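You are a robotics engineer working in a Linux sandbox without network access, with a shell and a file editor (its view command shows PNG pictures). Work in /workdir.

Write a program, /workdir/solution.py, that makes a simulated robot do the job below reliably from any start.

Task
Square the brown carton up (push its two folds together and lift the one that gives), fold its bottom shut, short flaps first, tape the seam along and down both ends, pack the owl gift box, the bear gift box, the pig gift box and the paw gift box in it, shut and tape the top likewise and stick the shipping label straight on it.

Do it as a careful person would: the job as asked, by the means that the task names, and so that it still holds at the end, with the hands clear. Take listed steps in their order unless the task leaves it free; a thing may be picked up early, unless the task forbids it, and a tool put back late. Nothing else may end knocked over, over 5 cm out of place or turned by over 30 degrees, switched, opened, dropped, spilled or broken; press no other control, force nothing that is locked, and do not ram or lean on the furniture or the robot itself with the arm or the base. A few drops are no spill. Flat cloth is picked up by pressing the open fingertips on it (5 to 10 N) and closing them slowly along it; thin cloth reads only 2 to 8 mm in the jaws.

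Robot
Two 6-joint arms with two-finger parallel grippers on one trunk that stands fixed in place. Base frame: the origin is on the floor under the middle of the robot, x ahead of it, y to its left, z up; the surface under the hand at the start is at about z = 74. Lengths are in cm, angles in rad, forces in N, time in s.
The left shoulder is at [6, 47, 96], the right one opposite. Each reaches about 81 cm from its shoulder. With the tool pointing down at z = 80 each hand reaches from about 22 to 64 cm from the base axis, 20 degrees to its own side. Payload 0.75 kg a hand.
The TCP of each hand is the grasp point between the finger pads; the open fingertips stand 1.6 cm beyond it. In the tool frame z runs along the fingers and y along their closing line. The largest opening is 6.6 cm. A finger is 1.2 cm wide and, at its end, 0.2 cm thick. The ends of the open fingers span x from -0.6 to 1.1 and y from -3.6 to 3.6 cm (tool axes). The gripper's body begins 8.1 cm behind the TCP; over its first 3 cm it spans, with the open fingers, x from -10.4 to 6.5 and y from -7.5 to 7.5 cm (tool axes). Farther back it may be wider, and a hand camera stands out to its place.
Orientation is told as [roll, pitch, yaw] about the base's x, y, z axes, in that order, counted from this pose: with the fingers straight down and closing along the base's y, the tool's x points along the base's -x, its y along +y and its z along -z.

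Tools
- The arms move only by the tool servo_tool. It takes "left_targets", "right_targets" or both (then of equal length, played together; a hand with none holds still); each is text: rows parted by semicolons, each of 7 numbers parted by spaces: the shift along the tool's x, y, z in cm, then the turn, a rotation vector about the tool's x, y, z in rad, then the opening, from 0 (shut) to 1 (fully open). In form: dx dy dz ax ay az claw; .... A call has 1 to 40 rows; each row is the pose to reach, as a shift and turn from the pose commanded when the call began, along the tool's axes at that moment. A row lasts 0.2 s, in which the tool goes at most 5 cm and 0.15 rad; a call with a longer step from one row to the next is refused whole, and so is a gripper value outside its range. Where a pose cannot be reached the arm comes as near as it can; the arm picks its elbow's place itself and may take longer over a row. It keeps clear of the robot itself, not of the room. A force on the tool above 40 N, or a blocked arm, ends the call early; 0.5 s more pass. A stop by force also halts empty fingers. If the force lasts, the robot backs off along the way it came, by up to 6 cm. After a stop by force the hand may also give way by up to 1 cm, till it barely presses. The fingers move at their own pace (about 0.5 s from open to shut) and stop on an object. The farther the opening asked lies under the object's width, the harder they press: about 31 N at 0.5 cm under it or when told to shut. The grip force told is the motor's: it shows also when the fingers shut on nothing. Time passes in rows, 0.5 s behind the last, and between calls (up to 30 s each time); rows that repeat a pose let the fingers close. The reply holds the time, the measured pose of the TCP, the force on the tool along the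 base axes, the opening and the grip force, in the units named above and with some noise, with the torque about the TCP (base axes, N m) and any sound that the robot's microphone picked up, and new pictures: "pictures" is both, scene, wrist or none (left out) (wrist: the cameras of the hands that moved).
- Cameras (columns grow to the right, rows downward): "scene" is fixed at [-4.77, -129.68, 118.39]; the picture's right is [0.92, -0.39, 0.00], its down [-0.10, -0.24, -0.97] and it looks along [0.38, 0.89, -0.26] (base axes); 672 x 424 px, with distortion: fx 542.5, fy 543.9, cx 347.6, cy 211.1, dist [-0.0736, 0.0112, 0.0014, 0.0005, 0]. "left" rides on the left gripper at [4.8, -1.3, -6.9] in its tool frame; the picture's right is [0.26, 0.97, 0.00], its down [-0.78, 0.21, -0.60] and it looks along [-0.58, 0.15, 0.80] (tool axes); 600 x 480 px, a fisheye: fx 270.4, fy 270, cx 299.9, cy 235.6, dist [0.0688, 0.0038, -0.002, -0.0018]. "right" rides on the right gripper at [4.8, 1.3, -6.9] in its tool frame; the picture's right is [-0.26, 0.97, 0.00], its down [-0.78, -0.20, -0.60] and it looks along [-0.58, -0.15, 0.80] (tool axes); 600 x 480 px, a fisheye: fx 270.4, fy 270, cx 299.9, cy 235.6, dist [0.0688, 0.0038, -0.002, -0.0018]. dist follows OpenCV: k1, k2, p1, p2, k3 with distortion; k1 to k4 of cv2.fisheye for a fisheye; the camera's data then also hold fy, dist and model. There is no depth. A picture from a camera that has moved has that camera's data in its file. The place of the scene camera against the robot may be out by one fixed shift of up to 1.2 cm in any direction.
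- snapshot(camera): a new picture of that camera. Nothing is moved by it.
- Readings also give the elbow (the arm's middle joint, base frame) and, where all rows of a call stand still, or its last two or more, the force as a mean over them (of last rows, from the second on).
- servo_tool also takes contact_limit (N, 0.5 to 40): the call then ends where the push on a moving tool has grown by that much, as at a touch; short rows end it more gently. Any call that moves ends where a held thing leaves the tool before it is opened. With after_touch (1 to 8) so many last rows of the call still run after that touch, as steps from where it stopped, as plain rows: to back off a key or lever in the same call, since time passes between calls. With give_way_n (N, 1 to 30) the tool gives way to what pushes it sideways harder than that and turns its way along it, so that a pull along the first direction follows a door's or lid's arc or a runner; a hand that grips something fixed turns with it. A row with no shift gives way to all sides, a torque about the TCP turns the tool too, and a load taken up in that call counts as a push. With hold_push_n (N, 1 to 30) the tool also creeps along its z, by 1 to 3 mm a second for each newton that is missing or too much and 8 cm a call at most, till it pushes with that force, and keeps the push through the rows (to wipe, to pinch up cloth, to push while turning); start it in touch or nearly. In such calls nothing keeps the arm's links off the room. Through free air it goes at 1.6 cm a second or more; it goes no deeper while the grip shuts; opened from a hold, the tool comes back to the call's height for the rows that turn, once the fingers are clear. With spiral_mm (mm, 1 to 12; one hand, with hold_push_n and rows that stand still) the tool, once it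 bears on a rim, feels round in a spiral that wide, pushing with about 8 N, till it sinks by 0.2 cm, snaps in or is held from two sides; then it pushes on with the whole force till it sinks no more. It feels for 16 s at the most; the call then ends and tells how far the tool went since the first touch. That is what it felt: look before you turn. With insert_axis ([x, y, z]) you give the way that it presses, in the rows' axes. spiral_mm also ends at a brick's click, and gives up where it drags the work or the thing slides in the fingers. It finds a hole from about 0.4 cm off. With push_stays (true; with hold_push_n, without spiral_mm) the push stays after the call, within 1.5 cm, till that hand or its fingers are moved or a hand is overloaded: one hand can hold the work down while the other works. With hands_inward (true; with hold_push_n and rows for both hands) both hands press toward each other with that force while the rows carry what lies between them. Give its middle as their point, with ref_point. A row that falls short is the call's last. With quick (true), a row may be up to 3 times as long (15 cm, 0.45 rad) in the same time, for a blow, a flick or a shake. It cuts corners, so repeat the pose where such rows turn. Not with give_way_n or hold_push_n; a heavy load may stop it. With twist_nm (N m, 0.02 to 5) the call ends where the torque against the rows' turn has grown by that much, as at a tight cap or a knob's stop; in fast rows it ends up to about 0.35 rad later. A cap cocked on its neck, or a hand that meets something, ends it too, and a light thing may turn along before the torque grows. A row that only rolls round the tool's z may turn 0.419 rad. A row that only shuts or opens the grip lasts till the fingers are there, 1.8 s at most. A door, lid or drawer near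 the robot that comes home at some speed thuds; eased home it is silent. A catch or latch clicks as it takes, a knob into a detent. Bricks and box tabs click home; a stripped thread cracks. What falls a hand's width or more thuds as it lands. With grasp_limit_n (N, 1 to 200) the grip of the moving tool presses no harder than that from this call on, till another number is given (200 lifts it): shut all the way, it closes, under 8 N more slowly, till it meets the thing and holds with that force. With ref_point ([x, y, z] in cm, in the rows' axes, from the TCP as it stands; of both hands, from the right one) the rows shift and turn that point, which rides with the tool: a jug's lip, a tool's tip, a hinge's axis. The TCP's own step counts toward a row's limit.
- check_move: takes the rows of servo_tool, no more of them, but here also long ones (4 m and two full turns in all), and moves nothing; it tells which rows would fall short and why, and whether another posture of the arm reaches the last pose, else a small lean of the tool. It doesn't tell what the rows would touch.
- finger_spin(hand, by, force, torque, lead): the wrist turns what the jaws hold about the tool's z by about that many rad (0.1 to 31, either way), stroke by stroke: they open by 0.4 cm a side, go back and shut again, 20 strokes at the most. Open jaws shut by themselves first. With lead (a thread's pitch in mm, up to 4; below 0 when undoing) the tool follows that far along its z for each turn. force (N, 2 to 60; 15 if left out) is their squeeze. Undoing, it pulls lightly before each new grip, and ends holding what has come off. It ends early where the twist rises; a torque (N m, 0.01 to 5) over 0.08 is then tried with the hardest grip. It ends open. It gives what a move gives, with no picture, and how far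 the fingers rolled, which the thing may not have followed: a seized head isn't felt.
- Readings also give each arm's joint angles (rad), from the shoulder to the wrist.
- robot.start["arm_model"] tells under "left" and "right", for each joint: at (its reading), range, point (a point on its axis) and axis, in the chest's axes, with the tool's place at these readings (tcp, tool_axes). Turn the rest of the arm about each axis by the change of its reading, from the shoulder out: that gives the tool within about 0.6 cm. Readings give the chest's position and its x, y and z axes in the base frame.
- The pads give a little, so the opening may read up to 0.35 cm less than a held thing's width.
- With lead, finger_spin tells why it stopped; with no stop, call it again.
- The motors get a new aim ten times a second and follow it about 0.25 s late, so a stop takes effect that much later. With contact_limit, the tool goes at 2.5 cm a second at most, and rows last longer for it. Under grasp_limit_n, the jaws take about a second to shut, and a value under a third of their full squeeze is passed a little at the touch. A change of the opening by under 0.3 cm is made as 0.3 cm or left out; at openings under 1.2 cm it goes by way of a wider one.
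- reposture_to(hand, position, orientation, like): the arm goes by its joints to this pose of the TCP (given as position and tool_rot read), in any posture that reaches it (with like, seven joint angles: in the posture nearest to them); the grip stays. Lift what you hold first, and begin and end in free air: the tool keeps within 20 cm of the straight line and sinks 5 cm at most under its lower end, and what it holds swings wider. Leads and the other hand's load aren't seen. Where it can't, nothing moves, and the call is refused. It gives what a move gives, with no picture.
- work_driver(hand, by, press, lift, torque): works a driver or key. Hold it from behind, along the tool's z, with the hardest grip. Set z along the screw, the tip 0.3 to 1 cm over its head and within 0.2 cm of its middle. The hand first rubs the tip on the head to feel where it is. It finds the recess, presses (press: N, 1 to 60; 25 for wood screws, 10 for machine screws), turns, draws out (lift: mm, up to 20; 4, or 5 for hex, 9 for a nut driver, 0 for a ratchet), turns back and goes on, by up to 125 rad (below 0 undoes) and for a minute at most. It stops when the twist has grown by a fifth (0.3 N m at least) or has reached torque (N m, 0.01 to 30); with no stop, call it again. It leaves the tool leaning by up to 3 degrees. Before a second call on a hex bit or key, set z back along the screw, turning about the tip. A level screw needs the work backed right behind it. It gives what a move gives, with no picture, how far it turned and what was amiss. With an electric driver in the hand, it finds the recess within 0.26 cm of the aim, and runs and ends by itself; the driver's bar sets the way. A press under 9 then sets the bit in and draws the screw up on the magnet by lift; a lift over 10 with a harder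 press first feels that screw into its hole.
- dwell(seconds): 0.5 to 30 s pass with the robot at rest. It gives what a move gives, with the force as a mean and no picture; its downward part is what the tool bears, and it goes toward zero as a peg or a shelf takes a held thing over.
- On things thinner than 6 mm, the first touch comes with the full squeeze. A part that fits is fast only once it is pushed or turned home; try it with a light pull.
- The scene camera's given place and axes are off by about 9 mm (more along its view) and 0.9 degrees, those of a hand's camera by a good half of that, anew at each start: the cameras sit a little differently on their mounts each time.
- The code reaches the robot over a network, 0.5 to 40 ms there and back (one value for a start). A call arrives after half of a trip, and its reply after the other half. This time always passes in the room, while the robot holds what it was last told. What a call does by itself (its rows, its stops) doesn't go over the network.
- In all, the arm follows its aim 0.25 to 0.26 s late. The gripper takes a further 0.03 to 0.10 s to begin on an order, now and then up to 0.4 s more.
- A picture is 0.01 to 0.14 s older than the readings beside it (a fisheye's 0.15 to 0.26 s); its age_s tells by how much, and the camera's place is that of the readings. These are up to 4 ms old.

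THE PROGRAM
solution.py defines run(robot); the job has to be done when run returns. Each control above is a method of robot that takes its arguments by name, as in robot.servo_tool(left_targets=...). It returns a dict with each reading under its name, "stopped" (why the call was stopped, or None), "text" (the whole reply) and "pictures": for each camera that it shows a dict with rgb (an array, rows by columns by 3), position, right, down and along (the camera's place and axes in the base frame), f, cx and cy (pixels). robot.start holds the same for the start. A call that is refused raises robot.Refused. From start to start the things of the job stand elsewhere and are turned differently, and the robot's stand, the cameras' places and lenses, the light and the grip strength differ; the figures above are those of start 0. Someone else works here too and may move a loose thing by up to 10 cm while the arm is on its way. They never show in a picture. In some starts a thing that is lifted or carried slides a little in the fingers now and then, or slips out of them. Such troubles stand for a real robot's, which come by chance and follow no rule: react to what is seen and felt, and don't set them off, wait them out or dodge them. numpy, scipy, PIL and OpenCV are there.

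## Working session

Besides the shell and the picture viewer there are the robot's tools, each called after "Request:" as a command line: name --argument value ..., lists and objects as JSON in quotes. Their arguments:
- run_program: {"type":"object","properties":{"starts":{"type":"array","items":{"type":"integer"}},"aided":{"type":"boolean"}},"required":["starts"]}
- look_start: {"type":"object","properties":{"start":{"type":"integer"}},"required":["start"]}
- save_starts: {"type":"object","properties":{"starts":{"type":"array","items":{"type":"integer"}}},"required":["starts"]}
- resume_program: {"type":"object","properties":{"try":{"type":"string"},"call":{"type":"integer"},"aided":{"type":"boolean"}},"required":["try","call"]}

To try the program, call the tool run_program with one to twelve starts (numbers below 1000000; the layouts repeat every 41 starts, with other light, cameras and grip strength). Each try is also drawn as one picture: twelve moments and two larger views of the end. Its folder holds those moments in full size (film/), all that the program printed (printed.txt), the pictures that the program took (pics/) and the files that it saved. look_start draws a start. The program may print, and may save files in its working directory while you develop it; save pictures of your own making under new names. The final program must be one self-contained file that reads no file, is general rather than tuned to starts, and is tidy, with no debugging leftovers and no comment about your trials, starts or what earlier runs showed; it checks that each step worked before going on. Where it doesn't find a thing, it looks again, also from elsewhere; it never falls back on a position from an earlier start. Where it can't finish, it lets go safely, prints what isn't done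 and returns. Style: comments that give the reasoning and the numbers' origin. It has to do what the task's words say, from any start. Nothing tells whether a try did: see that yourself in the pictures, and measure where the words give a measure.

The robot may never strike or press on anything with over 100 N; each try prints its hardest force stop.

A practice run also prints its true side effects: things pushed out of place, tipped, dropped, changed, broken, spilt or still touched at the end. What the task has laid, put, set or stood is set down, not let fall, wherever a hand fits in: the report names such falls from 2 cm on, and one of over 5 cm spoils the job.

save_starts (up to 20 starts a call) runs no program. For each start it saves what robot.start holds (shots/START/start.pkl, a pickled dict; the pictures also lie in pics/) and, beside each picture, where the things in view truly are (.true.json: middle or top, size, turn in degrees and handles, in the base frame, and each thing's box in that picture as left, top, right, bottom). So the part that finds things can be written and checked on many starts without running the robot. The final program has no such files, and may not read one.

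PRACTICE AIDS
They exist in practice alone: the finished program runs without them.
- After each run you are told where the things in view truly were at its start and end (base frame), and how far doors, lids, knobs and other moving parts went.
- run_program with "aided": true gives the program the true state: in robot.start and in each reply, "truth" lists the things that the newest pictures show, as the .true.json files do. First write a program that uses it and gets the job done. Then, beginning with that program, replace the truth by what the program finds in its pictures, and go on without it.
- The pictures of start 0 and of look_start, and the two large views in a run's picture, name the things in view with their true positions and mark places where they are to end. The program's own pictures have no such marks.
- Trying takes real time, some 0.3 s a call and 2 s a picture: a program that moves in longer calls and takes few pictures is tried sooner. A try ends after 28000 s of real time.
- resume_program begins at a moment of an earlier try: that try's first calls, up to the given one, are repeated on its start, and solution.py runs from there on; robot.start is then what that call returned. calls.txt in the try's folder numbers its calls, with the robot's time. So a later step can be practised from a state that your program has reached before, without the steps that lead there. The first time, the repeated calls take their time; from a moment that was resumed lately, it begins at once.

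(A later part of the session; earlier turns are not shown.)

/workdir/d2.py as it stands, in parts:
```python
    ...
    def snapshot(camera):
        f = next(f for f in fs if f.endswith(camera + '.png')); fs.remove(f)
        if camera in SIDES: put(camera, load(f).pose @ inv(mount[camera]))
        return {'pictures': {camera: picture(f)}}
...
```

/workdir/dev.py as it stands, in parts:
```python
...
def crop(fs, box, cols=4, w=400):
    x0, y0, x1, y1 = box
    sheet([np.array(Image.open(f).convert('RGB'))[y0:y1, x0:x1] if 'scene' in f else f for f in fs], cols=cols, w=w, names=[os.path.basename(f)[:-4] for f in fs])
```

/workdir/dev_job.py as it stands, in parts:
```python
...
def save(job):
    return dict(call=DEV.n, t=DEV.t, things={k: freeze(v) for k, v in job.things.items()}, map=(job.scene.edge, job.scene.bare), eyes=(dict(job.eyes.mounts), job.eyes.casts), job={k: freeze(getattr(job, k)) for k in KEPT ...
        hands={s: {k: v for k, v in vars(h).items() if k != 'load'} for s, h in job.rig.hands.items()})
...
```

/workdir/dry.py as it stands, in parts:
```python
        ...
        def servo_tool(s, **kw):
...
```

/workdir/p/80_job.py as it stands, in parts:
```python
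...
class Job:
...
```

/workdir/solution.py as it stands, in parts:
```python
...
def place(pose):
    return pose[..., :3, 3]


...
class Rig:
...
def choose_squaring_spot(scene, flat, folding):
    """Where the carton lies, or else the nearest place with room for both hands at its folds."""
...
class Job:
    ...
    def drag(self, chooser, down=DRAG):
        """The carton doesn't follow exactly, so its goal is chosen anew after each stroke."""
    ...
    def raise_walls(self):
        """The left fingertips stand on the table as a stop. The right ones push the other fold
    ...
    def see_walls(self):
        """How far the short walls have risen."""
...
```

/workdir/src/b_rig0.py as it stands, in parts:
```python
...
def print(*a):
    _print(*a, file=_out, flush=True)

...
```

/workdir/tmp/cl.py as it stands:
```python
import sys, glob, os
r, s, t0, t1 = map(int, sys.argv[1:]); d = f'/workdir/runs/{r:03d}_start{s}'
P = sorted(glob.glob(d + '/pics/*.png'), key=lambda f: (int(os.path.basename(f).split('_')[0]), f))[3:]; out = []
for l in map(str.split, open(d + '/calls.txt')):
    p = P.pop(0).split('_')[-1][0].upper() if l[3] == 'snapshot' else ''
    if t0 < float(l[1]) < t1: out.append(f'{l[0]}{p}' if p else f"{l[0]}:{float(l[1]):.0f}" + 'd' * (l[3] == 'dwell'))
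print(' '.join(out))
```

```bash
cd /workdir && cat runs/135_start225/out.txt; cat > peek2.py <<'EOF'
import numpy as np
from scipy.spatial.transform import Rotation as R
DOWN = np.diag([-1., 1, -1])
MODE = 'level'
def run(robot):
    S = robot.start; o = open('out.txt', 'w')
    def tell(S, tag, cams=('scene',)):
        T = {}
        for c in cams:
            t = robot.snapshot(camera=c)['truth']; T.update({x['name']: x for x in (t['things'] if isinstance(t, dict) else t)})
        print(tag, *[(S[s + '_position'], S[s + '_wrist_force']) for s in ('left', 'right')], file=o)
        for k in ('brown carton right wall', 'brown carton left wall'):
            if k in T: print('    ', k[13:], [T[k].get(a) for a in ('centre', 'pivot', 'axis', 'now')], file=o)
        o.flush(); return T
    T = tell(S, 'start', ('scene', 'left', 'right'))
    print([k for k in T if 'carton' in k], T.get('brown carton'), file=o)
    def go(side, d, n=2):
        M = R.from_euler('xyz', S[side + '_tool_rot']).as_matrix() @ DOWN
        v = M.T @ np.array(d)
        return robot.servo_tool(**{side + '_targets': ';'.join('%f %f %f 0 0 0 0' % tuple(v * (i + 1) / n) for i in range(n))})
    ax = np.array(T['brown carton right wall']['axis']); y = np.cross([0, 0, 1], ax); y *= np.sign(y[1])
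    for i in range(10):
        r = go('left', y * 1.5); tell(r, f'step {i}', ('scene', 'left') if i % 3 == 2 else ('scene',))
EOF
cp peek2.py solution.py
```

```text
left [34.86, 8.93, 92.34] [-0.681, -0.035, -0.03] [1.0, 3.1, 3.5] 0.0
right [34.07, -17.89, 85.7] [0.551, -0.01, -0.347] [-4.3, -9.5, 6.7] 0.0
{'centre': [40.5, -12.2, 79.5], 'pivot': [41.3, -6.2, 74.2], 'axis': [-0.99, 0.14, 0.0], 'now': 95.1}
{'centre': [42.4, 1.2, 97.3], 'pivot': [41.5, -4.7, 102.5], 'axis': [-0.99, 0.14, 0.0], 'now': 95.1}
```

Request:
resume_program --try "133_start225" --call 185 --aided true

```text
start 225: the program ran to its end; ended at 356 s after 26 calls; force stops 0; side effects: none; picture: runs/136_start225/film.png
truly, at the start (base frame, cm): brown carton middle [41.5, -13.0, 74.2], turned -90.0 degrees; owl gift box middle [47.9, 23.3, 76.1], turned 175.0 degrees; brown carton inside top [37.0, -13.0, 82.3], turned -90.0 degrees; bear gift box middle [35.7, 25.4, 75.6], turned -128.0 degrees; pig gift box middle [41.5, 5.7, 75.7], turned -113.0 degrees; paw gift box middle [28.4, 2.5, 75.4], turned 163.0 degrees; shipping label middle [53.5, 11.5, 81.5], turned -90.0 degrees; brown carton left bottom flap middle [32.8, -10.0, 74.8], turned to 0.0 degrees (shut 90.0, open 0.0); brown carton front bottom flap middle [32.4, -13.0, 74.2], turned to 0.0 degrees (shut 90.0, open 0.0); brown carton left wall middle [41.5, -10.0, 74.8], turned to 2.0 degrees (shut 90.0, open 0.0); brown carton back bottom flap middle [32.4, -29.0, 75.1], turned to 0.0 degrees (shut 90.0, open 0.0); label feeder middle [56.1, 11.5, 77.7], turned -90.0 degrees; brown carton back wall middle [41.5, -29.0, 75.1], turned to 178.0 degrees (shut 90.0, open 0.0); brown carton left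 top flap middle [50.2, -10.0, 74.8], turned to 0.0 degrees (shut 90.0, open 0.0); brown carton right bottom flap middle [32.7, -32.0, 74.5], turned to -0.0 degrees (shut 90.0, open 0.0); brown carton front top flap middle [50.6, -13.0, 74.2], turned to 0.0 degrees (shut 90.0, open 0.0)
truly, at the end (base frame, cm): brown carton middle [36.2, -10.7, 74.2], turned -94.0 degrees; owl gift box middle [54.2, 27.9, 76.1], turned -179.0 degrees; brown carton inside top [31.7, -10.4, 82.3], turned -94.0 degrees; bear gift box middle [34.3, 28.0, 75.6], turned 120.0 degrees; pig gift box middle [42.1, 35.7, 75.7], turned -150.0 degrees; paw gift box middle [54.3, 39.6, 75.4], turned 170.0 degrees; shipping label middle [53.5, 11.5, 81.5], turned -90.0 degrees; brown carton back wall middle [35.2, -25.2, 81.2], turned to 155.5 degrees (shut 90.0, open 0.0); brown carton back bottom flap middle [26.1, -24.6, 81.2], turned to 0.0 degrees (shut 90.0, open 0.0); brown carton right wall middle [34.9, -29.0, 77.5], turned to 24.5 degrees (shut 90.0, open 0.0); brown carton right bottom flap middle [26.2, -28.4, 77.5], turned to -0.0 degrees (shut 90.0, open 0.0); brown carton back top flap middle [44.3, -25.8, 81.2], turned to 0.0 degrees (shut 90.0, open 0.0); brown carton left wall middle [36.4, -6.9, 77.9], turned to 24.5 degrees (shut 90.0, open 0.0); brown carton left bottom flap middle [27.7, -6.3, 77.9], turned to -0.0 degrees (shut 90.0, open 0.0); brown carton right top flap middle [43.7, -29.6, 77.5], turned to -0.0 degrees (shut 90.0, open 0.0); brown carton left top flap middle [45.1, -7.4, 77.9], turned to 0.0 degrees (shut 90.0, open 0.0)
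truly, parts that move: brown carton left bottom flap turns from 90 (shut) to 0 (open) degrees: 0 at the start, 0 to 0 on the way, -0 at the end; brown carton front bottom flap turns from 90 (shut) to 0 (open) degrees: 0 at the start, 0 to 1.6 on the way, 1.2 at the end; brown carton left wall turns from 90 (shut) to 0 (open) degrees: 2 at the start, 2 to 80.9 on the way, 24.5 at the end; brown carton back bottom flap turns from 90 (shut) to 0 (open) degrees: 0 at the start, 0 to 0 on the way, 0 at the end; brown carton back wall turns from 90 (shut) to 0 (open) degrees: 178 at the start, 99.1 to 178 on the way, 155.5 at the end; brown carton left top flap turns from 90 (shut) to 0 (open) degrees: 0 at the start, 0 to 0 on the way, 0 at the end; brown carton right bottom flap turns from 90 (shut) to 0 (open) degrees: -0 at the start, -0 to -0 on the way, -0 at the end; brown carton front top flap turns from 90 (shut) to 0 (open) degrees: 0 at the start, 0 to 0.1 on the way, 0.1 at the end
```

```bash
cd /workdir && cat runs/136_start225/out.txt; ls runs/136_start225/pics | head -30
```

```text
start ([34.58, -2.96, 75.04], [-2.6, 12.0, 15.1]) ([32.86, -29.58, 91.02], [-1.0, -2.6, 5.1])
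     right wall [[35.7, -27.6, 82.4], [36.0, -26.1, 74.5], [-1.0, 0.07, -0.03], 80.9]
     left wall [[37.3, -5.3, 82.6], [37.0, -6.7, 90.4], [-1.0, 0.07, -0.03], 80.9]
['brown carton', 'brown carton inside', 'brown carton left wall', 'brown carton right wall', 'brown carton left bottom flap', 'brown carton right bottom flap', 'brown carton back wall', 'brown carton left top flap', 'brown carton front bottom flap', 'brown carton back bottom flap', 'brown carton right top flap', 'brown carton back top flap', 'brown carton front top flap'] {'name': 'brown carton', 'centre': [36.8, -15.1, 74.4], 'size': [22.0, 10.1, 0.4], 'yaw': -94.0, 'tilt': 2, 'foot_top_z': [74.0, 74.8]}
step 0 ([34.29, -2.62, 75.03], [6.0, -6.7, 7.3]) ([32.78, -29.41, 90.96], [-0.5, -2.1, 3.4])
     right wall [[35.4, -27.4, 82.2], [35.6, -25.9, 74.3], [-1.0, 0.09, 0.0], 80.1]
     left wall [[37.4, -5.1, 82.3], [37.2, -6.7, 90.1], [-1.0, 0.09, 0.0], 80.1]
step 1 ([33.72, -1.56, 75.03], [3.6, -7.1, 6.0]) ([32.69, -29.37, 90.92], [-0.6, -1.8, 0.3])
     right wall [[35.3, -26.8, 82.3], [35.5, -24.8, 74.5], [-1.0, 0.08, 0.0], 76.1]
     left wall [[37.0, -4.5, 82.2], [36.9, -6.6, 89.9], [-1.0, 0.08, 0.0], 76.1]
step 2 ([33.31, -0.38, 75.03], [3.4, -7.8, 6.3]) ([32.68, -29.36, 90.91], [-1.1, -1.8, 0.1])
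     right wall [[35.3, -26.2, 82.4], [35.5, -23.6, 74.8], [-1.0, 0.07, 0.0], 71.0]
     left wall [[36.8, -3.9, 82.1], [36.7, -6.5, 89.6], [-1.0, 0.07, 0.0], 71.0]
step 3 ([32.97, 0.97, 75.0], [1.7, -7.4, 7.0]) ([32.67, -29.34, 90.91], [-1.1, -1.0, -0.2])
     right wall [[35.3, -25.5, 82.6], [35.5, -22.2, 75.3], [-1.0, 0.06, 0.0], 64.6]
     left wall [[36.7, -3.2, 81.8], [36.5, -6.5, 89.1], [-1.0, 0.06, 0.0], 64.6]
step 4 ([32.78, 2.13, 74.99], [0.6, -9.1, 7.4]) ([32.62, -29.25, 90.89], [-1.7, -1.0, 0.7])
     right wall [[34.9, -29.0, 77.5], [35.4, -21.6, 74.3], [-1.0, 0.07, 0.0], 24.5]
     left wall [[36.4, -6.9, 77.9], [35.9, -14.2, 81.0], [-1.0, 0.07, 0.0], 24.5]
step 5 ([32.65, 3.47, 74.99], [0.3, -8.4, 7.3]) ([32.62, -29.25, 90.89], [-0.4, -0.4, 0.8])
     right wall [[34.9, -29.0, 77.5], [35.4, -21.6, 74.3], [-1.0, 0.07, 0.0], 24.5]
     left wall [[36.4, -6.9, 77.9], [35.9, -14.2, 81.0], [-1.0, 0.07, 0.0], 24.5]
step 6 ([32.63, 4.8, 74.97], [0.7, -8.4, 7.5]) ([32.62, -29.25, 90.89], [-0.7, -0.4, 1.4])
     right wall [[34.9, -29.0, 77.5], [35.4, -21.6, 74.3], [-1.0, 0.07, 0.0], 24.5]
     left wall [[36.4, -6.9, 77.9], [35.9, -14.2, 81.0], [-1.0, 0.07, 0.0], 24.5]
step 7 ([32.71, 6.26, 74.99], [0.7, -9.6, 7.5]) ([32.62, -29.25, 90.89], [-1.3, -0.5, -0.2])
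     right wall [[34.9, -29.0, 77.5], [35.4, -21.6, 74.3], [-1.0, 0.07, 0.0], 24.5]
     left wall [[36.4, -6.9, 77.9], [35.9, -14.2, 81.0], [-1.0, 0.07, 0.0], 24.5]
step 8 ([32.84, 7.8, 74.98], [-0.5, -8.2, 7.7]) ([32.62, -29.24, 90.89], [-1.0, -0.5, 0.1])
     right wall [[34.9, -29.0, 77.5], [35.4, -21.6, 74.3], [-1.0, 0.07, 0.0], 24.5]
     left wall [[36.4, -6.9, 77.9], [35.9, -14.2, 81.0], [-1.0, 0.07, 0.0], 24.5]
step 9 ([32.97, 9.26, 74.97], [-1.2, -8.6, 8.4]) ([32.62, -29.24, 90.89], [-1.2, -1.0, 0.7])
     right wall [[34.9, -29.0, 77.5], [35.4, -21.6, 74.3], [-1.0, 0.07, 0.0], 24.5]
     left wall [[36.4, -6.9, 77.9], [35.9, -14.2, 81.0], [-1.0, 0.07, 0.0], 24.5]
216_scene.json
216_scene.png
217_left.json
217_left.png
218_right.json
218_right.png
220_scene.json
220_scene.png
222_scene.json
222_scene.png
224_scene.json
224_scene.png
225_left.json
225_left.png
227_scene.json
227_scene.png
229_scene.json
229_scene.png
231_scene.json
231_scene.png
232_left.json
232_left.png
234_scene.json
234_scene.png
236_scene.json
236_scene.png
238_scene.json
238_scene.png
239_left.json
239_left.png
```

```bash
cd /workdir && grep -l "tip-fold" runs/*/out.txt runs/*/printed.txt 2>/dev/null; for f in $(grep -l "tip-fold" runs/*/out.txt | tail -2); do echo $f; grep "tip-fold" $f | cut -c1-200 | head -24; done
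```

```text
runs/129_start215/out.txt
runs/129_start215/out.txt
  309  wall 2 slope 1 crease [ 36.2 -26.2  74.3] yaw -1 tip-fold (out, up, along) [-0.1  0.4  2.7] miss [-0.  -0.1  0.1] F  L [-0.  0. -0.]
  311  wall 2 slope 1 crease [ 36.2 -26.2  74.3] yaw -1 tip-fold (out, up, along) [-0.1  0.4  2.7] miss [-0.  -0.1  0.1] F  L [ 0. -0. -0.]
  313  wall 3 slope 2 crease [ 36.3 -26.1  74.3] yaw -1 tip-fold (out, up, along) [-0.2  0.5  2.6] miss [ 0.   0.1 -0.4] F  L [ 0.1  0.  -0. ]
  315  wall 7 slope 7 crease [ 36.3 -25.9  74.3] yaw -2 tip-fold (out, up, along) [-0.2  0.5  2.7] miss [-0.1  0.4  0.8] F  L [ 0.4  0.2 -0. ]
  317  wall 7 slope 6 crease [ 36.2 -25.9  74.3] yaw -2 tip-fold (out, up, along) [-0.2  0.5  2.6] miss [-0.1  0.4  0.8] F  L [ 0.4  0.2 -0. ]
  319  wall 20 slope 19 crease [ 36.1 -25.9  74.3] yaw -2 tip-fold (out, up, along) [-0.2  0.5  2.6] miss [-0.4 -0.8 -2.4] F  L [ 0.4  0.3 -0. ]
  321  wall 31 slope 30 crease [ 36.  -25.9  74.3] yaw -3 tip-fold (out, up, along) [-0.1  0.5  2.6] miss [-0.7  0.5  0.3] F  L [ 0.5  0.3 -0. ]
  323  wall 50 slope 48 crease [ 36.  -25.9  74.3] yaw -3 tip-fold (out, up, along) [-0.   0.5  2.7] miss [-0.6 -7.3 -3.5] F  L [ 0.5  0.3 -0. ]
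  326  wall 68 slope 67 crease [ 35.9 -26.   74.3] yaw -3 tip-fold (out, up, along) [-0.   0.3  2.7] miss [-0.5 -3.1 -0.9] F  L [ 0.5  0.3 -0. ]
  328  wall 81 slope 80 crease [ 35.8 -26.1  74.4] yaw -3 tip-fold (out, up, along) [-0.   0.3  2.7] miss [-0.6  0.4  0.1] F  L [ 0.5  0.3 -0. ]
  330  wall 81 slope 80 crease [ 35.7 -26.1  74.4] yaw -3 tip-fold (out, up, along) [-0.1  0.3  2.8] miss [-0.6  0.4  0.2] F  L [ -0.1 -10.8 -15.9]
  332  wall 81 slope 80 crease [ 35.7 -26.1  74.4] yaw -3 tip-fold (out, up, along) [-0.1  0.3  2.8] miss [-0.6  0.5  0.2] F  L [-0.  -4.6 -7.3]
  334  wall 81 slope 79 crease [ 35.8 -26.   74.4] yaw -3 tip-fold (out, up, along) [-0.1  0.4  2.8] miss [-0.7  0.5  0.1] F  L [-0.  -0.2  0.1]
  336  wall 99 slope 97 crease [ 35.8 -26.   74.3] yaw -3 tip-fold (out, up, along) [-0.   0.3  2.8] miss [-0.3 -8.3  4.2] F  L [-0.  -0.1  0.1]
  338  wall 117 slope 116 crease [ 35.8 -26.   74.3] yaw -3 tip-fold (out, up, along) [-0.   0.2  2.9] miss [-0.  -3.4  2.7] F  L [-0.  -0.1  0.1]
  339  wall 135 slope 134 crease [ 36.6 -27.2  74.3] yaw -0 tip-fold (out, up, along) [-0.1 -0.1  2.9] miss [ 0.3 -0.8 -0.1] F  L [-0.  -0.1  0.1]
  357  wall 124 slope 123 crease [ 36.  -28.2  74.3] yaw -1 tip-fold (out, up, along) [-0.   0.1  3.1] miss [-0.4  8.2 -2.5] F  L [-0.  -0.1  0.1]
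  359  wall 109 slope 107 crease [ 36.  -28.2  74.3] yaw -1 tip-fold (out, up, along) [-0.   0.2  3.1] miss [-0.4  4.4 -0.7] F  L [-0.  -0.1  0.1]
  362  wall 93 slope 91 crease [ 36.1 -28.2  74.3] yaw -0 tip-fold (out, up, along) [-0.   0.2  2.9] miss [-0.1 -0.1  0.1] F  L [-0.  -0.1  0.1]
```

```bash
cd /workdir && python3 -c "
from PIL import Image
ims=[Image.open('runs/136_start225/pics/'+n) for n in ('216_scene.png','218_right.png')]
a=ims[0].crop((200,120,480,344)).resize((600,480),Image.LANCZOS)
b=ims[1].crop((150,120,450,360)).resize((600,480),Image.LANCZOS)
o=Image.new('RGB',(1200,480));o.paste(a,(0,0));o.paste(b,(600,0));o.save('tmp/a.png')"
```

```text
(no output)
```

View /workdir/tmp/a.png

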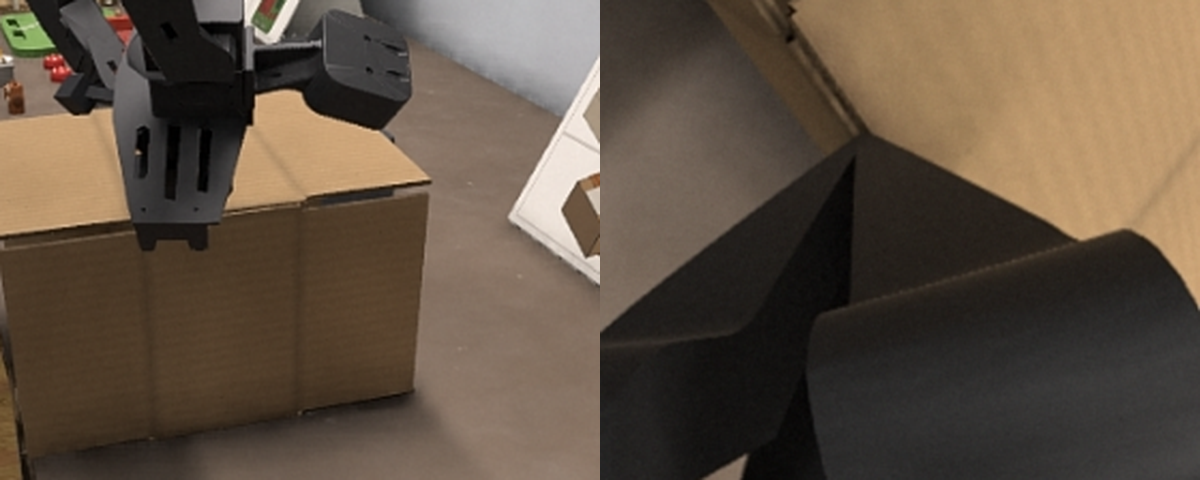

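```bash
cd /workdir && head -12 runs/133_start225/printed.txt; python3 tmp/cl.py 133 225 290 352 | head -40; python3 mkf.py 133 225 166 3 3 'T["carton"]' add_sq.py
```

```text
Could not make room: the paw box is not under the hand
Could not square the carton up: there is no room for the hands at the carton
Could not square the carton up: there is no room for the hands at the carton
Could not square the carton up: there is no room for the hands at the carton
Could not square the carton up: there is no room for the hands at the carton
Could not square the carton up: there is no room for the hands at the carton
Could not square the carton up: there is no room for the hands at the carton
Could not square the carton up: there is no room for the hands at the carton
Could not square the carton up: there is no room for the hands at the carton
Not done: square the carton up; stand it up; fold the short bottom flaps; fold the long bottom flaps; tape the bottom; turn it over; open its top; pack the owl gift box; pack the pig gift box; pack the paw gift box; pack the bear gift box; fold the short top flaps; fold the long top flaps; tape the top; take the label; lay the label on; press the label down; put the gun back
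155:291 156:292d 157L 158R 159S 160:295 161:296 162:299 163:299 164:305 165:310 166:311 167:312d 168R 169S 170:315 171:318 172:320d 173L 174R 175S 176:322 177:324 178:326 179:327 180:329 181:331 182:333 183:338 184:341 185:346 186:351
folding [ 36.  -10.   92.1] 143 skew 0.0 flaps [0. 0. 0. 0.] taping [ 36.  -10.   92.1] 143 skew 0.0 flaps [0. 0. 0. 0.] packing [34.   6.  84.3] 95 skew 0.0 flaps [-20. -20. -45. -45.]
```

Request:
resume_program --try "133_start225" --call 166 --aided true

```text
start 225: the program ran to its end; ended at 400 s after 63 calls; force stops 0; side effects: none; picture: runs/137_start225/film.png
truly, at the start (base frame, cm): brown carton middle [41.5, -13.0, 74.2], turned -90.0 degrees; owl gift box middle [47.9, 23.3, 76.1], turned 175.0 degrees; brown carton inside top [37.0, -13.0, 82.3], turned -90.0 degrees; bear gift box middle [35.7, 25.4, 75.6], turned -128.0 degrees; pig gift box middle [41.5, 5.7, 75.7], turned -113.0 degrees; paw gift box middle [28.4, 2.5, 75.4], turned 163.0 degrees; shipping label middle [53.5, 11.5, 81.5], turned -90.0 degrees; brown carton left bottom flap middle [32.8, -10.0, 74.8], turned to 0.0 degrees (shut 90.0, open 0.0); brown carton front bottom flap middle [32.4, -13.0, 74.2], turned to 0.0 degrees (shut 90.0, open 0.0); brown carton left wall middle [41.5, -10.0, 74.8], turned to 2.0 degrees (shut 90.0, open 0.0); brown carton back bottom flap middle [32.4, -29.0, 75.1], turned to 0.0 degrees (shut 90.0, open 0.0); label feeder middle [56.1, 11.5, 77.7], turned -90.0 degrees; brown carton back wall middle [41.5, -29.0, 75.1], turned to 178.0 degrees (shut 90.0, open 0.0); brown carton left top flap middle [50.2, -10.0, 74.8], turned to 0.0 degrees (shut 90.0, open 0.0); brown carton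 right bottom flap middle [32.7, -32.0, 74.5], turned to -0.0 degrees (shut 90.0, open 0.0); brown carton front top flap middle [50.6, -13.0, 74.2], turned to 0.0 degrees (shut 90.0, open 0.0)
truly, at the end (base frame, cm): brown carton middle [36.3, -17.3, 74.2], turned -98.0 degrees; brown carton inside top [31.8, -16.7, 82.3], turned -98.0 degrees; bear gift box middle [34.3, 28.0, 75.6], turned 120.0 degrees; pig gift box middle [42.1, 35.7, 75.7], turned -150.0 degrees; paw gift box middle [54.3, 39.6, 75.4], turned 170.0 degrees; brown carton right wall middle [34.8, -28.1, 82.4], turned to 92.1 degrees (shut 90.0, open 0.0); brown carton right bottom flap middle [26.2, -26.9, 82.4], turned to 0.1 degrees (shut 90.0, open 0.0); brown carton back wall middle [36.3, -16.7, 90.5], turned to 87.9 degrees (shut 90.0, open 0.0); brown carton back bottom flap middle [27.3, -15.5, 90.5], turned to 0.0 degrees (shut 90.0, open 0.0); brown carton right top flap middle [43.5, -29.2, 82.4], turned to -0.0 degrees (shut 90.0, open 0.0); brown carton back top flap middle [45.4, -17.9, 90.5], turned to 0.0 degrees (shut 90.0, open 0.0); little owl middle [31.5, 51.0, 75.9], turned -90.0 degrees; picket fence middle [39.5, 52.5, 75.9], turned -90.0 degrees; picket fence middle [47.0, 51.0, 75.9], turned -90.0 degrees; red tape gun middle [44.4, -56.1, 76.9], turned 10.0 degrees; brown carton front bottom flap middle [27.2, -16.1, 74.2], turned to 0.8 degrees (shut 90.0, open 0.0)
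truly, parts that move: brown carton left bottom flap turns from 90 (shut) to 0 (open) degrees: 0 at the start, 0 to 0 on the way, -0 at the end; brown carton front bottom flap turns from 90 (shut) to 0 (open) degrees: 0 at the start, 0 to 0.9 on the way, 0.8 at the end; brown carton left wall turns from 90 (shut) to 0 (open) degrees: 2 at the start, 2 to 135 on the way, 92.1 at the end; brown carton back bottom flap turns from 90 (shut) to 0 (open) degrees: 0 at the start, 0 to 0 on the way, 0 at the end; brown carton back wall turns from 90 (shut) to 0 (open) degrees: 178 at the start, 45 to 178 on the way, 87.9 at the end; brown carton left top flap turns from 90 (shut) to 0 (open) degrees: 0 at the start, 0 to 0 on the way, 0 at the end; brown carton right bottom flap turns from 90 (shut) to 0 (open) degrees: -0 at the start, -0 to 0.1 on the way, 0.1 at the end; brown carton front top flap turns from 90 (shut) to 0 (open) degrees: 0 at the start, 0 to 0.6 on the way, 0.6 at the end
Done.
```

```bash
cd /workdir && cut -c1-190 runs/137_start225/out.txt | head -60
```

```text
  311 == 3 square the carton up
  314 #0 see carton rs 1.18 err [-0.3  0.4  0.1  0.3]
  323 #1 see carton lrs 1.06 err [-0.2  0.5  0.1 -0.2]
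  336  wall 2 slope 1 crease [ 36.6 -26.2  74.3] yaw -1 tip-fold (out, up, along) [-0.2  0.3  2.6] miss [-0.  -0.1  0. ] F  L [-0.2  0.  -0. ]
  338  wall 2 slope 1 crease [ 36.6 -26.2  74.3] yaw -1 tip-fold (out, up, along) [-0.2  0.3  2.6] miss [-0.  -0.1  0.1] F  L [-0.2 -0.  -0. ]
  340  wall 3 slope 1 crease [ 36.8 -25.9  74.4] yaw -2 tip-fold (out, up, along) [-0.2  0.5  2.6] miss [-0.   0.2 -0.4] F  L [ 0.3  0.1 -0. ]
  342  wall 8 slope 6 crease [ 36.8 -25.8  74.4] yaw -2 tip-fold (out, up, along) [-0.4  0.4  2.7] miss [-0.1  0.7  0.7] F  L [ 0.5  0.3 -0. ]
  344  wall 8 slope 6 crease [ 36.8 -25.8  74.4] yaw -2 tip-fold (out, up, along) [-0.4  0.4  2.7] miss [-0.1  0.7  0.7] F  L [ 0.5  0.3 -0. ]
  345  wall 20 slope 19 crease [ 36.7 -25.8  74.4] yaw -2 tip-fold (out, up, along) [-0.3  0.4  2.6] miss [-0.4 -0.6 -2.5] F  L [ 0.5  0.2 -0. ]
  347  wall 31 slope 30 crease [ 36.6 -25.8  74.4] yaw -3 tip-fold (out, up, along) [-0.3  0.4  2.6] miss [-0.6  0.7  0.3] F  L [ 0.5  0.2 -0. ]
  350  wall 50 slope 48 crease [ 36.3 -25.9  74.4] yaw -3 tip-fold (out, up, along) [-0.4  0.5  2.8] miss [-0.9 -7.2 -3.8] F  L [ 0.5  0.3 -0. ]
  352  wall 67 slope 66 crease [ 36.2 -26.   74.4] yaw -3 tip-fold (out, up, along) [-0.3  0.3  2.7] miss [-0.9 -3.2 -1.2] F  L [ 0.5  0.2 -0. ]
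  354  wall 81 slope 79 crease [ 36.2 -26.   74.4] yaw -3 tip-fold (out, up, along) [-0.3  0.3  2.7] miss [-0.8  0.4 -0.1] F  L [ 0.5  0.2 -0. ]
  356  wall 80 slope 79 crease [ 36.2 -26.   74.4] yaw -3 tip-fold (out, up, along) [-0.3  0.4  2.8] miss [-0.8  0.5 -0.1] F  L [  0.1 -10.6 -17. ]
  358  wall 80 slope 79 crease [ 36.2 -26.   74.4] yaw -3 tip-fold (out, up, along) [-0.3  0.4  2.8] miss [-0.8  0.5 -0.1] F  L [-0.3 -5.4 -8.6]
  360  wall 80 slope 79 crease [ 36.2 -26.   74.4] yaw -3 tip-fold (out, up, along) [-0.3  0.4  2.8] miss [-0.8  0.5 -0.1] F  L [-0.  -0.  -0.1]
  362  wall 98 slope 96 crease [ 36.1 -26.   74.3] yaw -3 tip-fold (out, up, along) [-0.2  0.4  2.7] miss [-0.4 -8.5  4. ] F  L [ 0.  0. -0.]
  364  wall 117 slope 116 crease [ 36.2 -26.   74.3] yaw -3 tip-fold (out, up, along) [-0.2  0.3  2.7] miss [-0.1 -3.5  2.5] F  L [ 0.  0. -0.]
  366  wall 135 slope 133 crease [ 35.2 -27.3  74.3] yaw -7 tip-fold (out, up, along) [-0.1  0.3  2.8] miss [-0.1 -0.5 -0.4] F  L [ 0.  0. -0.]
  381    held [ 32.2 -10.   80.  -96.9] [45  0  0  1  0]
  384  wall 124 slope 122 crease [ 34.7 -28.1  74.3] yaw -8 tip-fold (out, up, along) [-0.2  0.1  2.6] miss [-0.6  8.2 -2.5] F  L [ 0.  0. -0.]
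  386  wall 108 slope 107 crease [ 34.7 -28.2  74.3] yaw -8 tip-fold (out, up, along) [-0.1  0.2  1.9] miss [-0.4  4.3 -0.7] F  L [ 0.  0. -0.]
  388  wall 92 slope 91 crease [ 34.8 -28.2  74.3] yaw -7 tip-fold (out, up, along) [-0.2  0.2  1.2] miss [-0.2 -0.1 -0. ] F  L [ 0.  0. -0.]
  394 #2 see carton rs 1.00 err [-0.3  0.6 -0.1  0.3] [-2  4  0 -1  0] true [ 31.3 -16.3  82.4 -97.5] [2 0 0 1 0]
  400 real 394 s, 36 calls, 27 pictures
```

```bash
cd /workdir && cat > add_log3.py <<'EOF'

import sys
_o = open('out.txt', 'w'); np.set_printoptions(precision=1, suppress=True)
_move, _take = Rig.move, Rig.take
def take2(self, reply):
    self.last = reply; return _take(self, reply)
def move2(self, ways, *a, **k):
    r = _move(self, ways, *a, **k)
    if sys._getframe(1).f_code.co_name in ('raise_walls', 'squeeze_along'):
        L = self.last
        print(L['t'], 'R', place(self.right.now), self.right.miss, self.right.force, L['right_wrist_force'], 'L', place(self.left.now), self.left.miss, L['left_wrist_force'], file=_o); _o.flush()
    return r
Rig.move, Rig.take = move2, take2
_steps = Job.steps
Job.steps = lambda self: list(_steps(self))[:3]
EOF
sed -n 535,600p p/80_job.py; cat final_133.py add_log3.py > solution.py
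```

```text
    # ---- All of it

    def steps(self):
        def closing(end):
            return [(f'fold the short {end} flaps', self.fold_short),
                    (f'fold the long {end} flaps', self.fold_long), (f'tape the {end}', self.tape)]

        return [('find the things and lay the work out', self.lay_out),
                ('make room', self.make_room), ('square the carton up', self.square_up),
                ('stand it up', self.stand_up), *closing('bottom'), ('turn it over', self.turn_over),
                ('open its top', self.open_top),
                *((f'pack the {name} gift box', partial(self.pack, name)) for name in SLOTS),
                *closing('top'), ('take the label', self.take_label),
                ('lay the label on', self.lay_label), ('press the label down', self.pat_label),
                ('put the gun back', self.return_gun)]

    def let_go(self):
        """Takes the hands out of a step that went wrong, puts down what they hold, and looks at
        what the step may have left in disorder."""
        rig, fallen = self.rig, {}
        rig.wait(1.5)
        for side in (RIGHT, LEFT):
            held, hand = self.held.get(side), rig.hands[side]
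            if held and hand.width < held.width / 2:
                shapes = held.thing.but(pose=hand.now @ inv(hand.load.grip)).fallen()
                fallen[held.name] = side, 34, 75, shapes[1:]
                self.release(side, 1.0, shapes[0])
            if side not in self.held or held.name != 'carton':
                with suppress(*self.troubles):
                    rig.back_off(side)
        for held in list(self.held.values()):
            held.put_down()
        for name, search in fallen.items():
            self.eyes.find(name, *search)
        if self.unsure:
            self.eyes.find('carton', *FLAP_LOOK, [self.carton.with_flaps(self.unsure, angles)
                                                  for angles in lattice(*[(-20, 20, 55)] * 2)])
        self.unsure = ()

    def attempt(self, title, step):
        for _ in range(8):
            try:
                step()
                return True
            except self.troubles as trouble:
                print(f'Could not {title}: {trouble}')
                self.complaints += str(trouble)
            with suppress(*self.troubles):
                self.let_go()
            if self.held:
                break
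        return False


def run(robot):
    job = Job(robot)
    steps = job.steps()
    while steps and job.attempt(*steps[0]):
        del steps[0]
    if not job.held:
        job.attempt('take the hands away', partial(job.rig.rest, *SIDES))
    print('Not done: ' + '; '.join(title for title, _ in steps) if steps else 'Done.')
```

```bash
cd /workdir && cat >> add_log3.py <<'EOF'
def _sq(self):
    self.see_walls()
    self.drag(lambda: choose_squaring_spot(self.scene, self.carton, self.folding)[0])
    try: self.raise_walls()
    except Trouble as t: print(t)
Job.square_up = _sq
EOF
cat final_133.py add_log3.py > solution.py
```

```text
(no output)
```

Request:
run_program --starts '[225,215]' --aided true

```text
start 225: the program ran to its end; ended at 378 s after 183 calls; force stops 0; side effects: none; picture: runs/138_start225/film.png
truly, at the start (base frame, cm): brown carton middle [41.5, -13.0, 74.2], turned -90.0 degrees; owl gift box middle [47.9, 23.3, 76.1], turned 175.0 degrees; brown carton inside top [37.0, -13.0, 82.3], turned -90.0 degrees; bear gift box middle [35.7, 25.4, 75.6], turned -128.0 degrees; pig gift box middle [41.5, 5.7, 75.7], turned -113.0 degrees; paw gift box middle [28.4, 2.5, 75.4], turned 163.0 degrees; shipping label middle [53.5, 11.5, 81.5], turned -90.0 degrees; brown carton left bottom flap middle [32.8, -10.0, 74.8], turned to 0.0 degrees (shut 90.0, open 0.0); brown carton front bottom flap middle [32.4, -13.0, 74.2], turned to 0.0 degrees (shut 90.0, open 0.0); brown carton left wall middle [41.5, -10.0, 74.8], turned to 2.0 degrees (shut 90.0, open 0.0); brown carton back bottom flap middle [32.4, -29.0, 75.1], turned to 0.0 degrees (shut 90.0, open 0.0); label feeder middle [56.1, 11.5, 77.7], turned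 -90.0 degrees; brown carton back wall middle [41.5, -29.0, 75.1], turned to 178.0 degrees (shut 90.0, open 0.0); brown carton left top flap middle [50.2, -10.0, 74.8], turned to 0.0 degrees (shut 90.0, open 0.0); brown carton right bottom flap middle [32.7, -32.0, 74.5], turned to -0.0 degrees (shut 90.0, open 0.0); brown carton front top flap middle [50.6, -13.0, 74.2], turned to 0.0 degrees (shut 90.0, open 0.0)
truly, at the end (base frame, cm): brown carton middle [36.1, -17.9, 74.2], turned -97.0 degrees; brown carton inside top [31.7, -17.4, 82.3], turned -97.0 degrees; bear gift box middle [34.4, 28.0, 75.6], turned 60.0 degrees; paw gift box middle [54.5, 39.7, 75.4], turned 160.0 degrees; brown carton right wall middle [34.8, -28.6, 82.4], turned to 92.9 degrees (shut 90.0, open 0.0); brown carton right bottom flap middle [26.2, -27.6, 82.3], turned to 0.2 degrees (shut 90.0, open 0.0); brown carton back wall middle [36.2, -17.1, 90.5], turned to 87.1 degrees (shut 90.0, open 0.0); brown carton back bottom flap middle [27.1, -16.0, 90.5], turned to 0.0 degrees (shut 90.0, open 0.0); brown carton right top flap middle [43.5, -29.6, 82.3], turned to -0.0 degrees (shut 90.0, open 0.0); brown carton back top flap middle [45.3, -18.1, 90.5], turned to 0.0 degrees (shut 90.0, open 0.0); little owl middle [31.5, 51.0, 75.9], turned -90.0 degrees; picket fence middle [39.5, 52.5, 75.9], turned -90.0 degrees; picket fence middle [47.0, 51.0, 75.9], turned -90.0 degrees; red tape gun middle [44.4, -56.1, 76.9], turned 10.0 degrees; brown carton front bottom flap middle [27.0, -16.8, 74.3], turned to 1.1 degrees (shut 90.0, open 0.0); brown carton left wall middle [37.4, -6.4, 82.4], turned to 92.9 degrees (shut 90.0, open 0.0)
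truly, parts that move: brown carton left bottom flap turns from 90 (shut) to 0 (open) degrees: 0 at the start, 0 to 0 on the way, -0 at the end; brown carton front bottom flap turns from 90 (shut) to 0 (open) degrees: 0 at the start, 0 to 1.2 on the way, 1.1 at the end; brown carton left wall turns from 90 (shut) to 0 (open) degrees: 2 at the start, 2 to 135 on the way, 92.9 at the end; brown carton back bottom flap turns from 90 (shut) to 0 (open) degrees: 0 at the start, 0 to 0 on the way, 0 at the end; brown carton back wall turns from 90 (shut) to 0 (open) degrees: 178 at the start, 45 to 178 on the way, 87.1 at the end; brown carton left top flap turns from 90 (shut) to 0 (open) degrees: 0 at the start, 0 to 0 on the way, 0 at the end; brown carton right bottom flap turns from 90 (shut) to 0 (open) degrees: -0 at the start, -0 to 0.2 on the way, 0.2 at the end; brown carton front top flap turns from 90 (shut) to 0 (open) degrees: 0 at the start, 0 to 0.2 on the way, 0.2 at the end
Done.

start 215: the program ran to its end; ended at 344 s after 167 calls; force stops 0; side effects: none; picture: runs/138_start215/film.png
truly, at the start (base frame, cm): brown carton middle [41.5, -13.0, 74.2], turned -90.0 degrees; owl gift box middle [29.3, 5.0, 76.1], turned 2.0 degrees; brown carton inside top [37.0, -13.0, 82.3], turned -90.0 degrees; bear gift box middle [32.2, 15.9, 75.6], turned 68.0 degrees; pig gift box middle [30.9, 27.3, 75.7], turned 110.0 degrees; paw gift box middle [41.6, 4.5, 75.4], turned -83.0 degrees; shipping label middle [53.5, 11.5, 81.5], turned -90.0 degrees; brown carton back bottom flap middle [32.4, -29.0, 75.1], turned to 0.0 degrees (shut 90.0, open 0.0); brown carton back wall middle [41.5, -29.0, 75.1], turned to 178.0 degrees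 (shut 90.0, open 0.0); brown carton front bottom flap middle [32.4, -13.0, 74.2], turned to 0.0 degrees (shut 90.0, open 0.0); brown carton left bottom flap middle [32.8, -10.0, 74.8], turned to 0.0 degrees (shut 90.0, open 0.0); brown carton left wall middle [41.5, -10.0, 74.8], turned to 2.0 degrees (shut 90.0, open 0.0); brown carton right bottom flap middle [32.7, -32.0, 74.5], turned to -0.0 degrees (shut 90.0, open 0.0); brown carton right wall middle [41.5, -32.0, 74.5], turned to 2.0 degrees (shut 90.0, open 0.0); brown carton back top flap middle [50.6, -29.0, 75.1], turned to 0.0 degrees (shut 90.0, open 0.0); brown carton front top flap middle [50.6, -13.0, 74.2], turned to 0.0 degrees (shut 90.0, open 0.0)
truly, at the end (base frame, cm): brown carton middle [36.2, -17.7, 74.2], turned -92.0 degrees; brown carton inside top [31.8, -17.5, 82.3], turned -92.0 degrees; pig gift box middle [30.9, 27.3, 75.7], turned 110.0 degrees; paw gift box middle [56.5, 27.9, 75.4], turned -89.0 degrees; shipping label middle [53.5, 11.5, 81.5], turned -90.0 degrees; brown carton right bottom flap middle [27.1, -28.1, 82.3], turned to -0.0 degrees (shut 90.0, open 0.0); brown carton right wall middle [35.8, -28.5, 82.4], turned to 92.7 degrees (shut 90.0, open 0.0); brown carton back bottom flap middle [27.1, -16.5, 90.5], turned to 0.0 degrees (shut 90.0, open 0.0); brown carton back wall middle [36.3, -16.9, 90.5], turned to 87.3 degrees (shut 90.0, open 0.0); brown carton right top flap middle [44.5, -28.8, 82.3], turned to -0.0 degrees (shut 90.0, open 0.0); brown carton back top flap middle [45.4, -17.2, 90.5], turned to 0.0 degrees (shut 90.0, open 0.0); little owl middle [31.5, 51.0, 75.9], turned -90.0 degrees; red tape gun middle [44.4, -56.1, 76.9], turned 10.0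 degrees; brown carton front bottom flap middle [27.1, -17.3, 74.2], turned to 0.7 degrees (shut 90.0, open 0.0); brown carton left bottom flap middle [27.9, -5.8, 82.4], turned to 0.0 degrees (shut 90.0, open 0.0); brown carton left wall middle [36.7, -6.1, 82.4], turned to 92.7 degrees (shut 90.0, open 0.0)
truly, parts that move: brown carton back bottom flap turns from 90 (shut) to 0 (open) degrees: 0 at the start, 0 to 0 on the way, 0 at the end; brown carton back wall turns from 90 (shut) to 0 (open) degrees: 178 at the start, 45 to 178 on the way, 87.3 at the end; brown carton front bottom flap turns from 90 (shut) to 0 (open) degrees: 0 at the start, 0 to 0.7 on the way, 0.7 at the end; brown carton left bottom flap turns from 90 (shut) to 0 (open) degrees: 0 at the start, 0 to 0 on the way, 0 at the end; brown carton left wall turns from 90 (shut) to 0 (open) degrees: 2 at the start, 2 to 135 on the way, 92.7 at the end; brown carton right bottom flap turns from 90 (shut) to 0 (open) degrees: -0 at the start, -0 to -0 on the way, -0 at the end; brown carton right wall turns from 90 (shut) to 0 (open) degrees: 2 at the start, 2 to 135 on the way, 92.7 at the end; brown carton back top flap turns from 90 (shut) to 0 (open) degrees: 0 at the start, 0 to 0 on the way, 0 at the end
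Done.
```

```bash
cd /workdir; cat runs/138_start225/out.txt runs/138_start215/out.txt
```

```text
326.9 R [ 33.9 -42.4  75. ] [0.1 0.  0.1] [0. 0. 0.] [0.9, -0.9, -1.1] L [33.9 -4.2 74. ] [-0.1 -0.1 -0. ] [-2.7, 7.4, 12.9]
331.6 R [ 33.7 -41.7  76.5] [-0.1  0.6  0.7] [ 0.1 15.  -0.6] [0.8, -21.0, 0.4] L [34.4 -4.  74. ] [0.4 0.2 0. ] [-1.8, 17.1, 14.4]
334.9 R [ 33.1 -39.5  82.7] [-0.7  0.7  0.3] [ 0.1 10.8 -3.1] [2.7, -11.4, 2.2] L [34.4 -4.  74. ] [0.4 0.1 0. ] [0.0, 10.0, 16.1]
340.4 R [ 33.1 -28.7  90.1] [-0.8  0.4 -0. ] [  0.1   7.3 -11.6] [0.5, -4.1, 7.8] L [34.4 -4.  74. ] [ 0.4  0.1 -0. ] [-2.1, 9.2, 12.7]
345.1 R [ 33.  -28.6  90.1] [-0.8  0.5 -0. ] [  0.1   7.3 -11.6] [-0.8, -3.1, 6.5] L [34.   7.6 91. ] [-0. -0. -0.] [1.4, -2.0, -1.1]
349.7 R [ 33.7 -15.9  85.8] [-0.2 -0.4 -0.3] [ 0.  -3.4 -8. ] [-4.8, -5.2, 15.9] L [34.   7.6 91. ] [-0.  0. -0.] [2.4, -2.2, -1.5]
370.5 R [ 33.8 -27.8  90.5] [-0.  -0.1  0.2] [ 0.  0. -0.] [1.6, 1.9, -0.5] L [34.   7.6 91. ] [-0.  0. -0.] [2.0, -2.6, -1.6]
292.9 R [ 32.9 -42.4  74.8] [ 0.  -0.1 -0. ] [0. 0. 0.] [1.9, -0.6, -3.2] L [33.3 -4.  74.2] [ 0. -0. -0.] [-5.0, 10.0, 14.9]
297.4 R [ 32.7 -41.4  76.2] [-0.2  0.7  0.6] [ 0.1 15.  -0.6] [0.7, -19.6, -0.6] L [33.9 -3.6 74.2] [ 0.7  0.3 -0. ] [0.5, 13.5, 15.8]
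300.7 R [ 32.2 -39.3  82.5] [-0.7  0.8  0.3] [ 0.1 10.8 -3.1] [0.8, -8.3, 0.8] L [33.9 -3.6 74.2] [ 0.7  0.3 -0. ] [-0.4, 11.7, 11.7]
306.2 R [ 32.3 -28.7  89.9] [-0.7  0.2 -0.1] [  0.1   7.3 -11.6] [0.7, -4.1, 8.7] L [33.9 -3.6 74.2] [ 0.7  0.3 -0.1] [-0.3, 7.3, 9.2]
310.9 R [ 32.3 -28.6  89.9] [-0.7  0.4 -0.1] [  0.1   7.3 -11.6] [0.7, -2.0, 9.2] L [33.3  7.8 91.1] [-0.1 -0.   0. ] [1.1, -1.8, -0.3]
315.5 R [ 33.8 -16.5  85.7] [ 0.7 -1.2 -0.2] [-0.  -3.4 -8. ] [-1.9, -6.8, 17.0] L [33.2  7.8 91. ] [-0.1 -0.   0. ] [2.7, -3.2, -1.2]
336.4 R [ 32.8 -27.6  90.2] [-0.2  0.1  0.1] [ 0.  0. -0.] [1.1, 0.9, 1.2] L [33.2  7.8 91. ] [-0.1  0.   0. ] [1.3, -1.7, -1.8]
```

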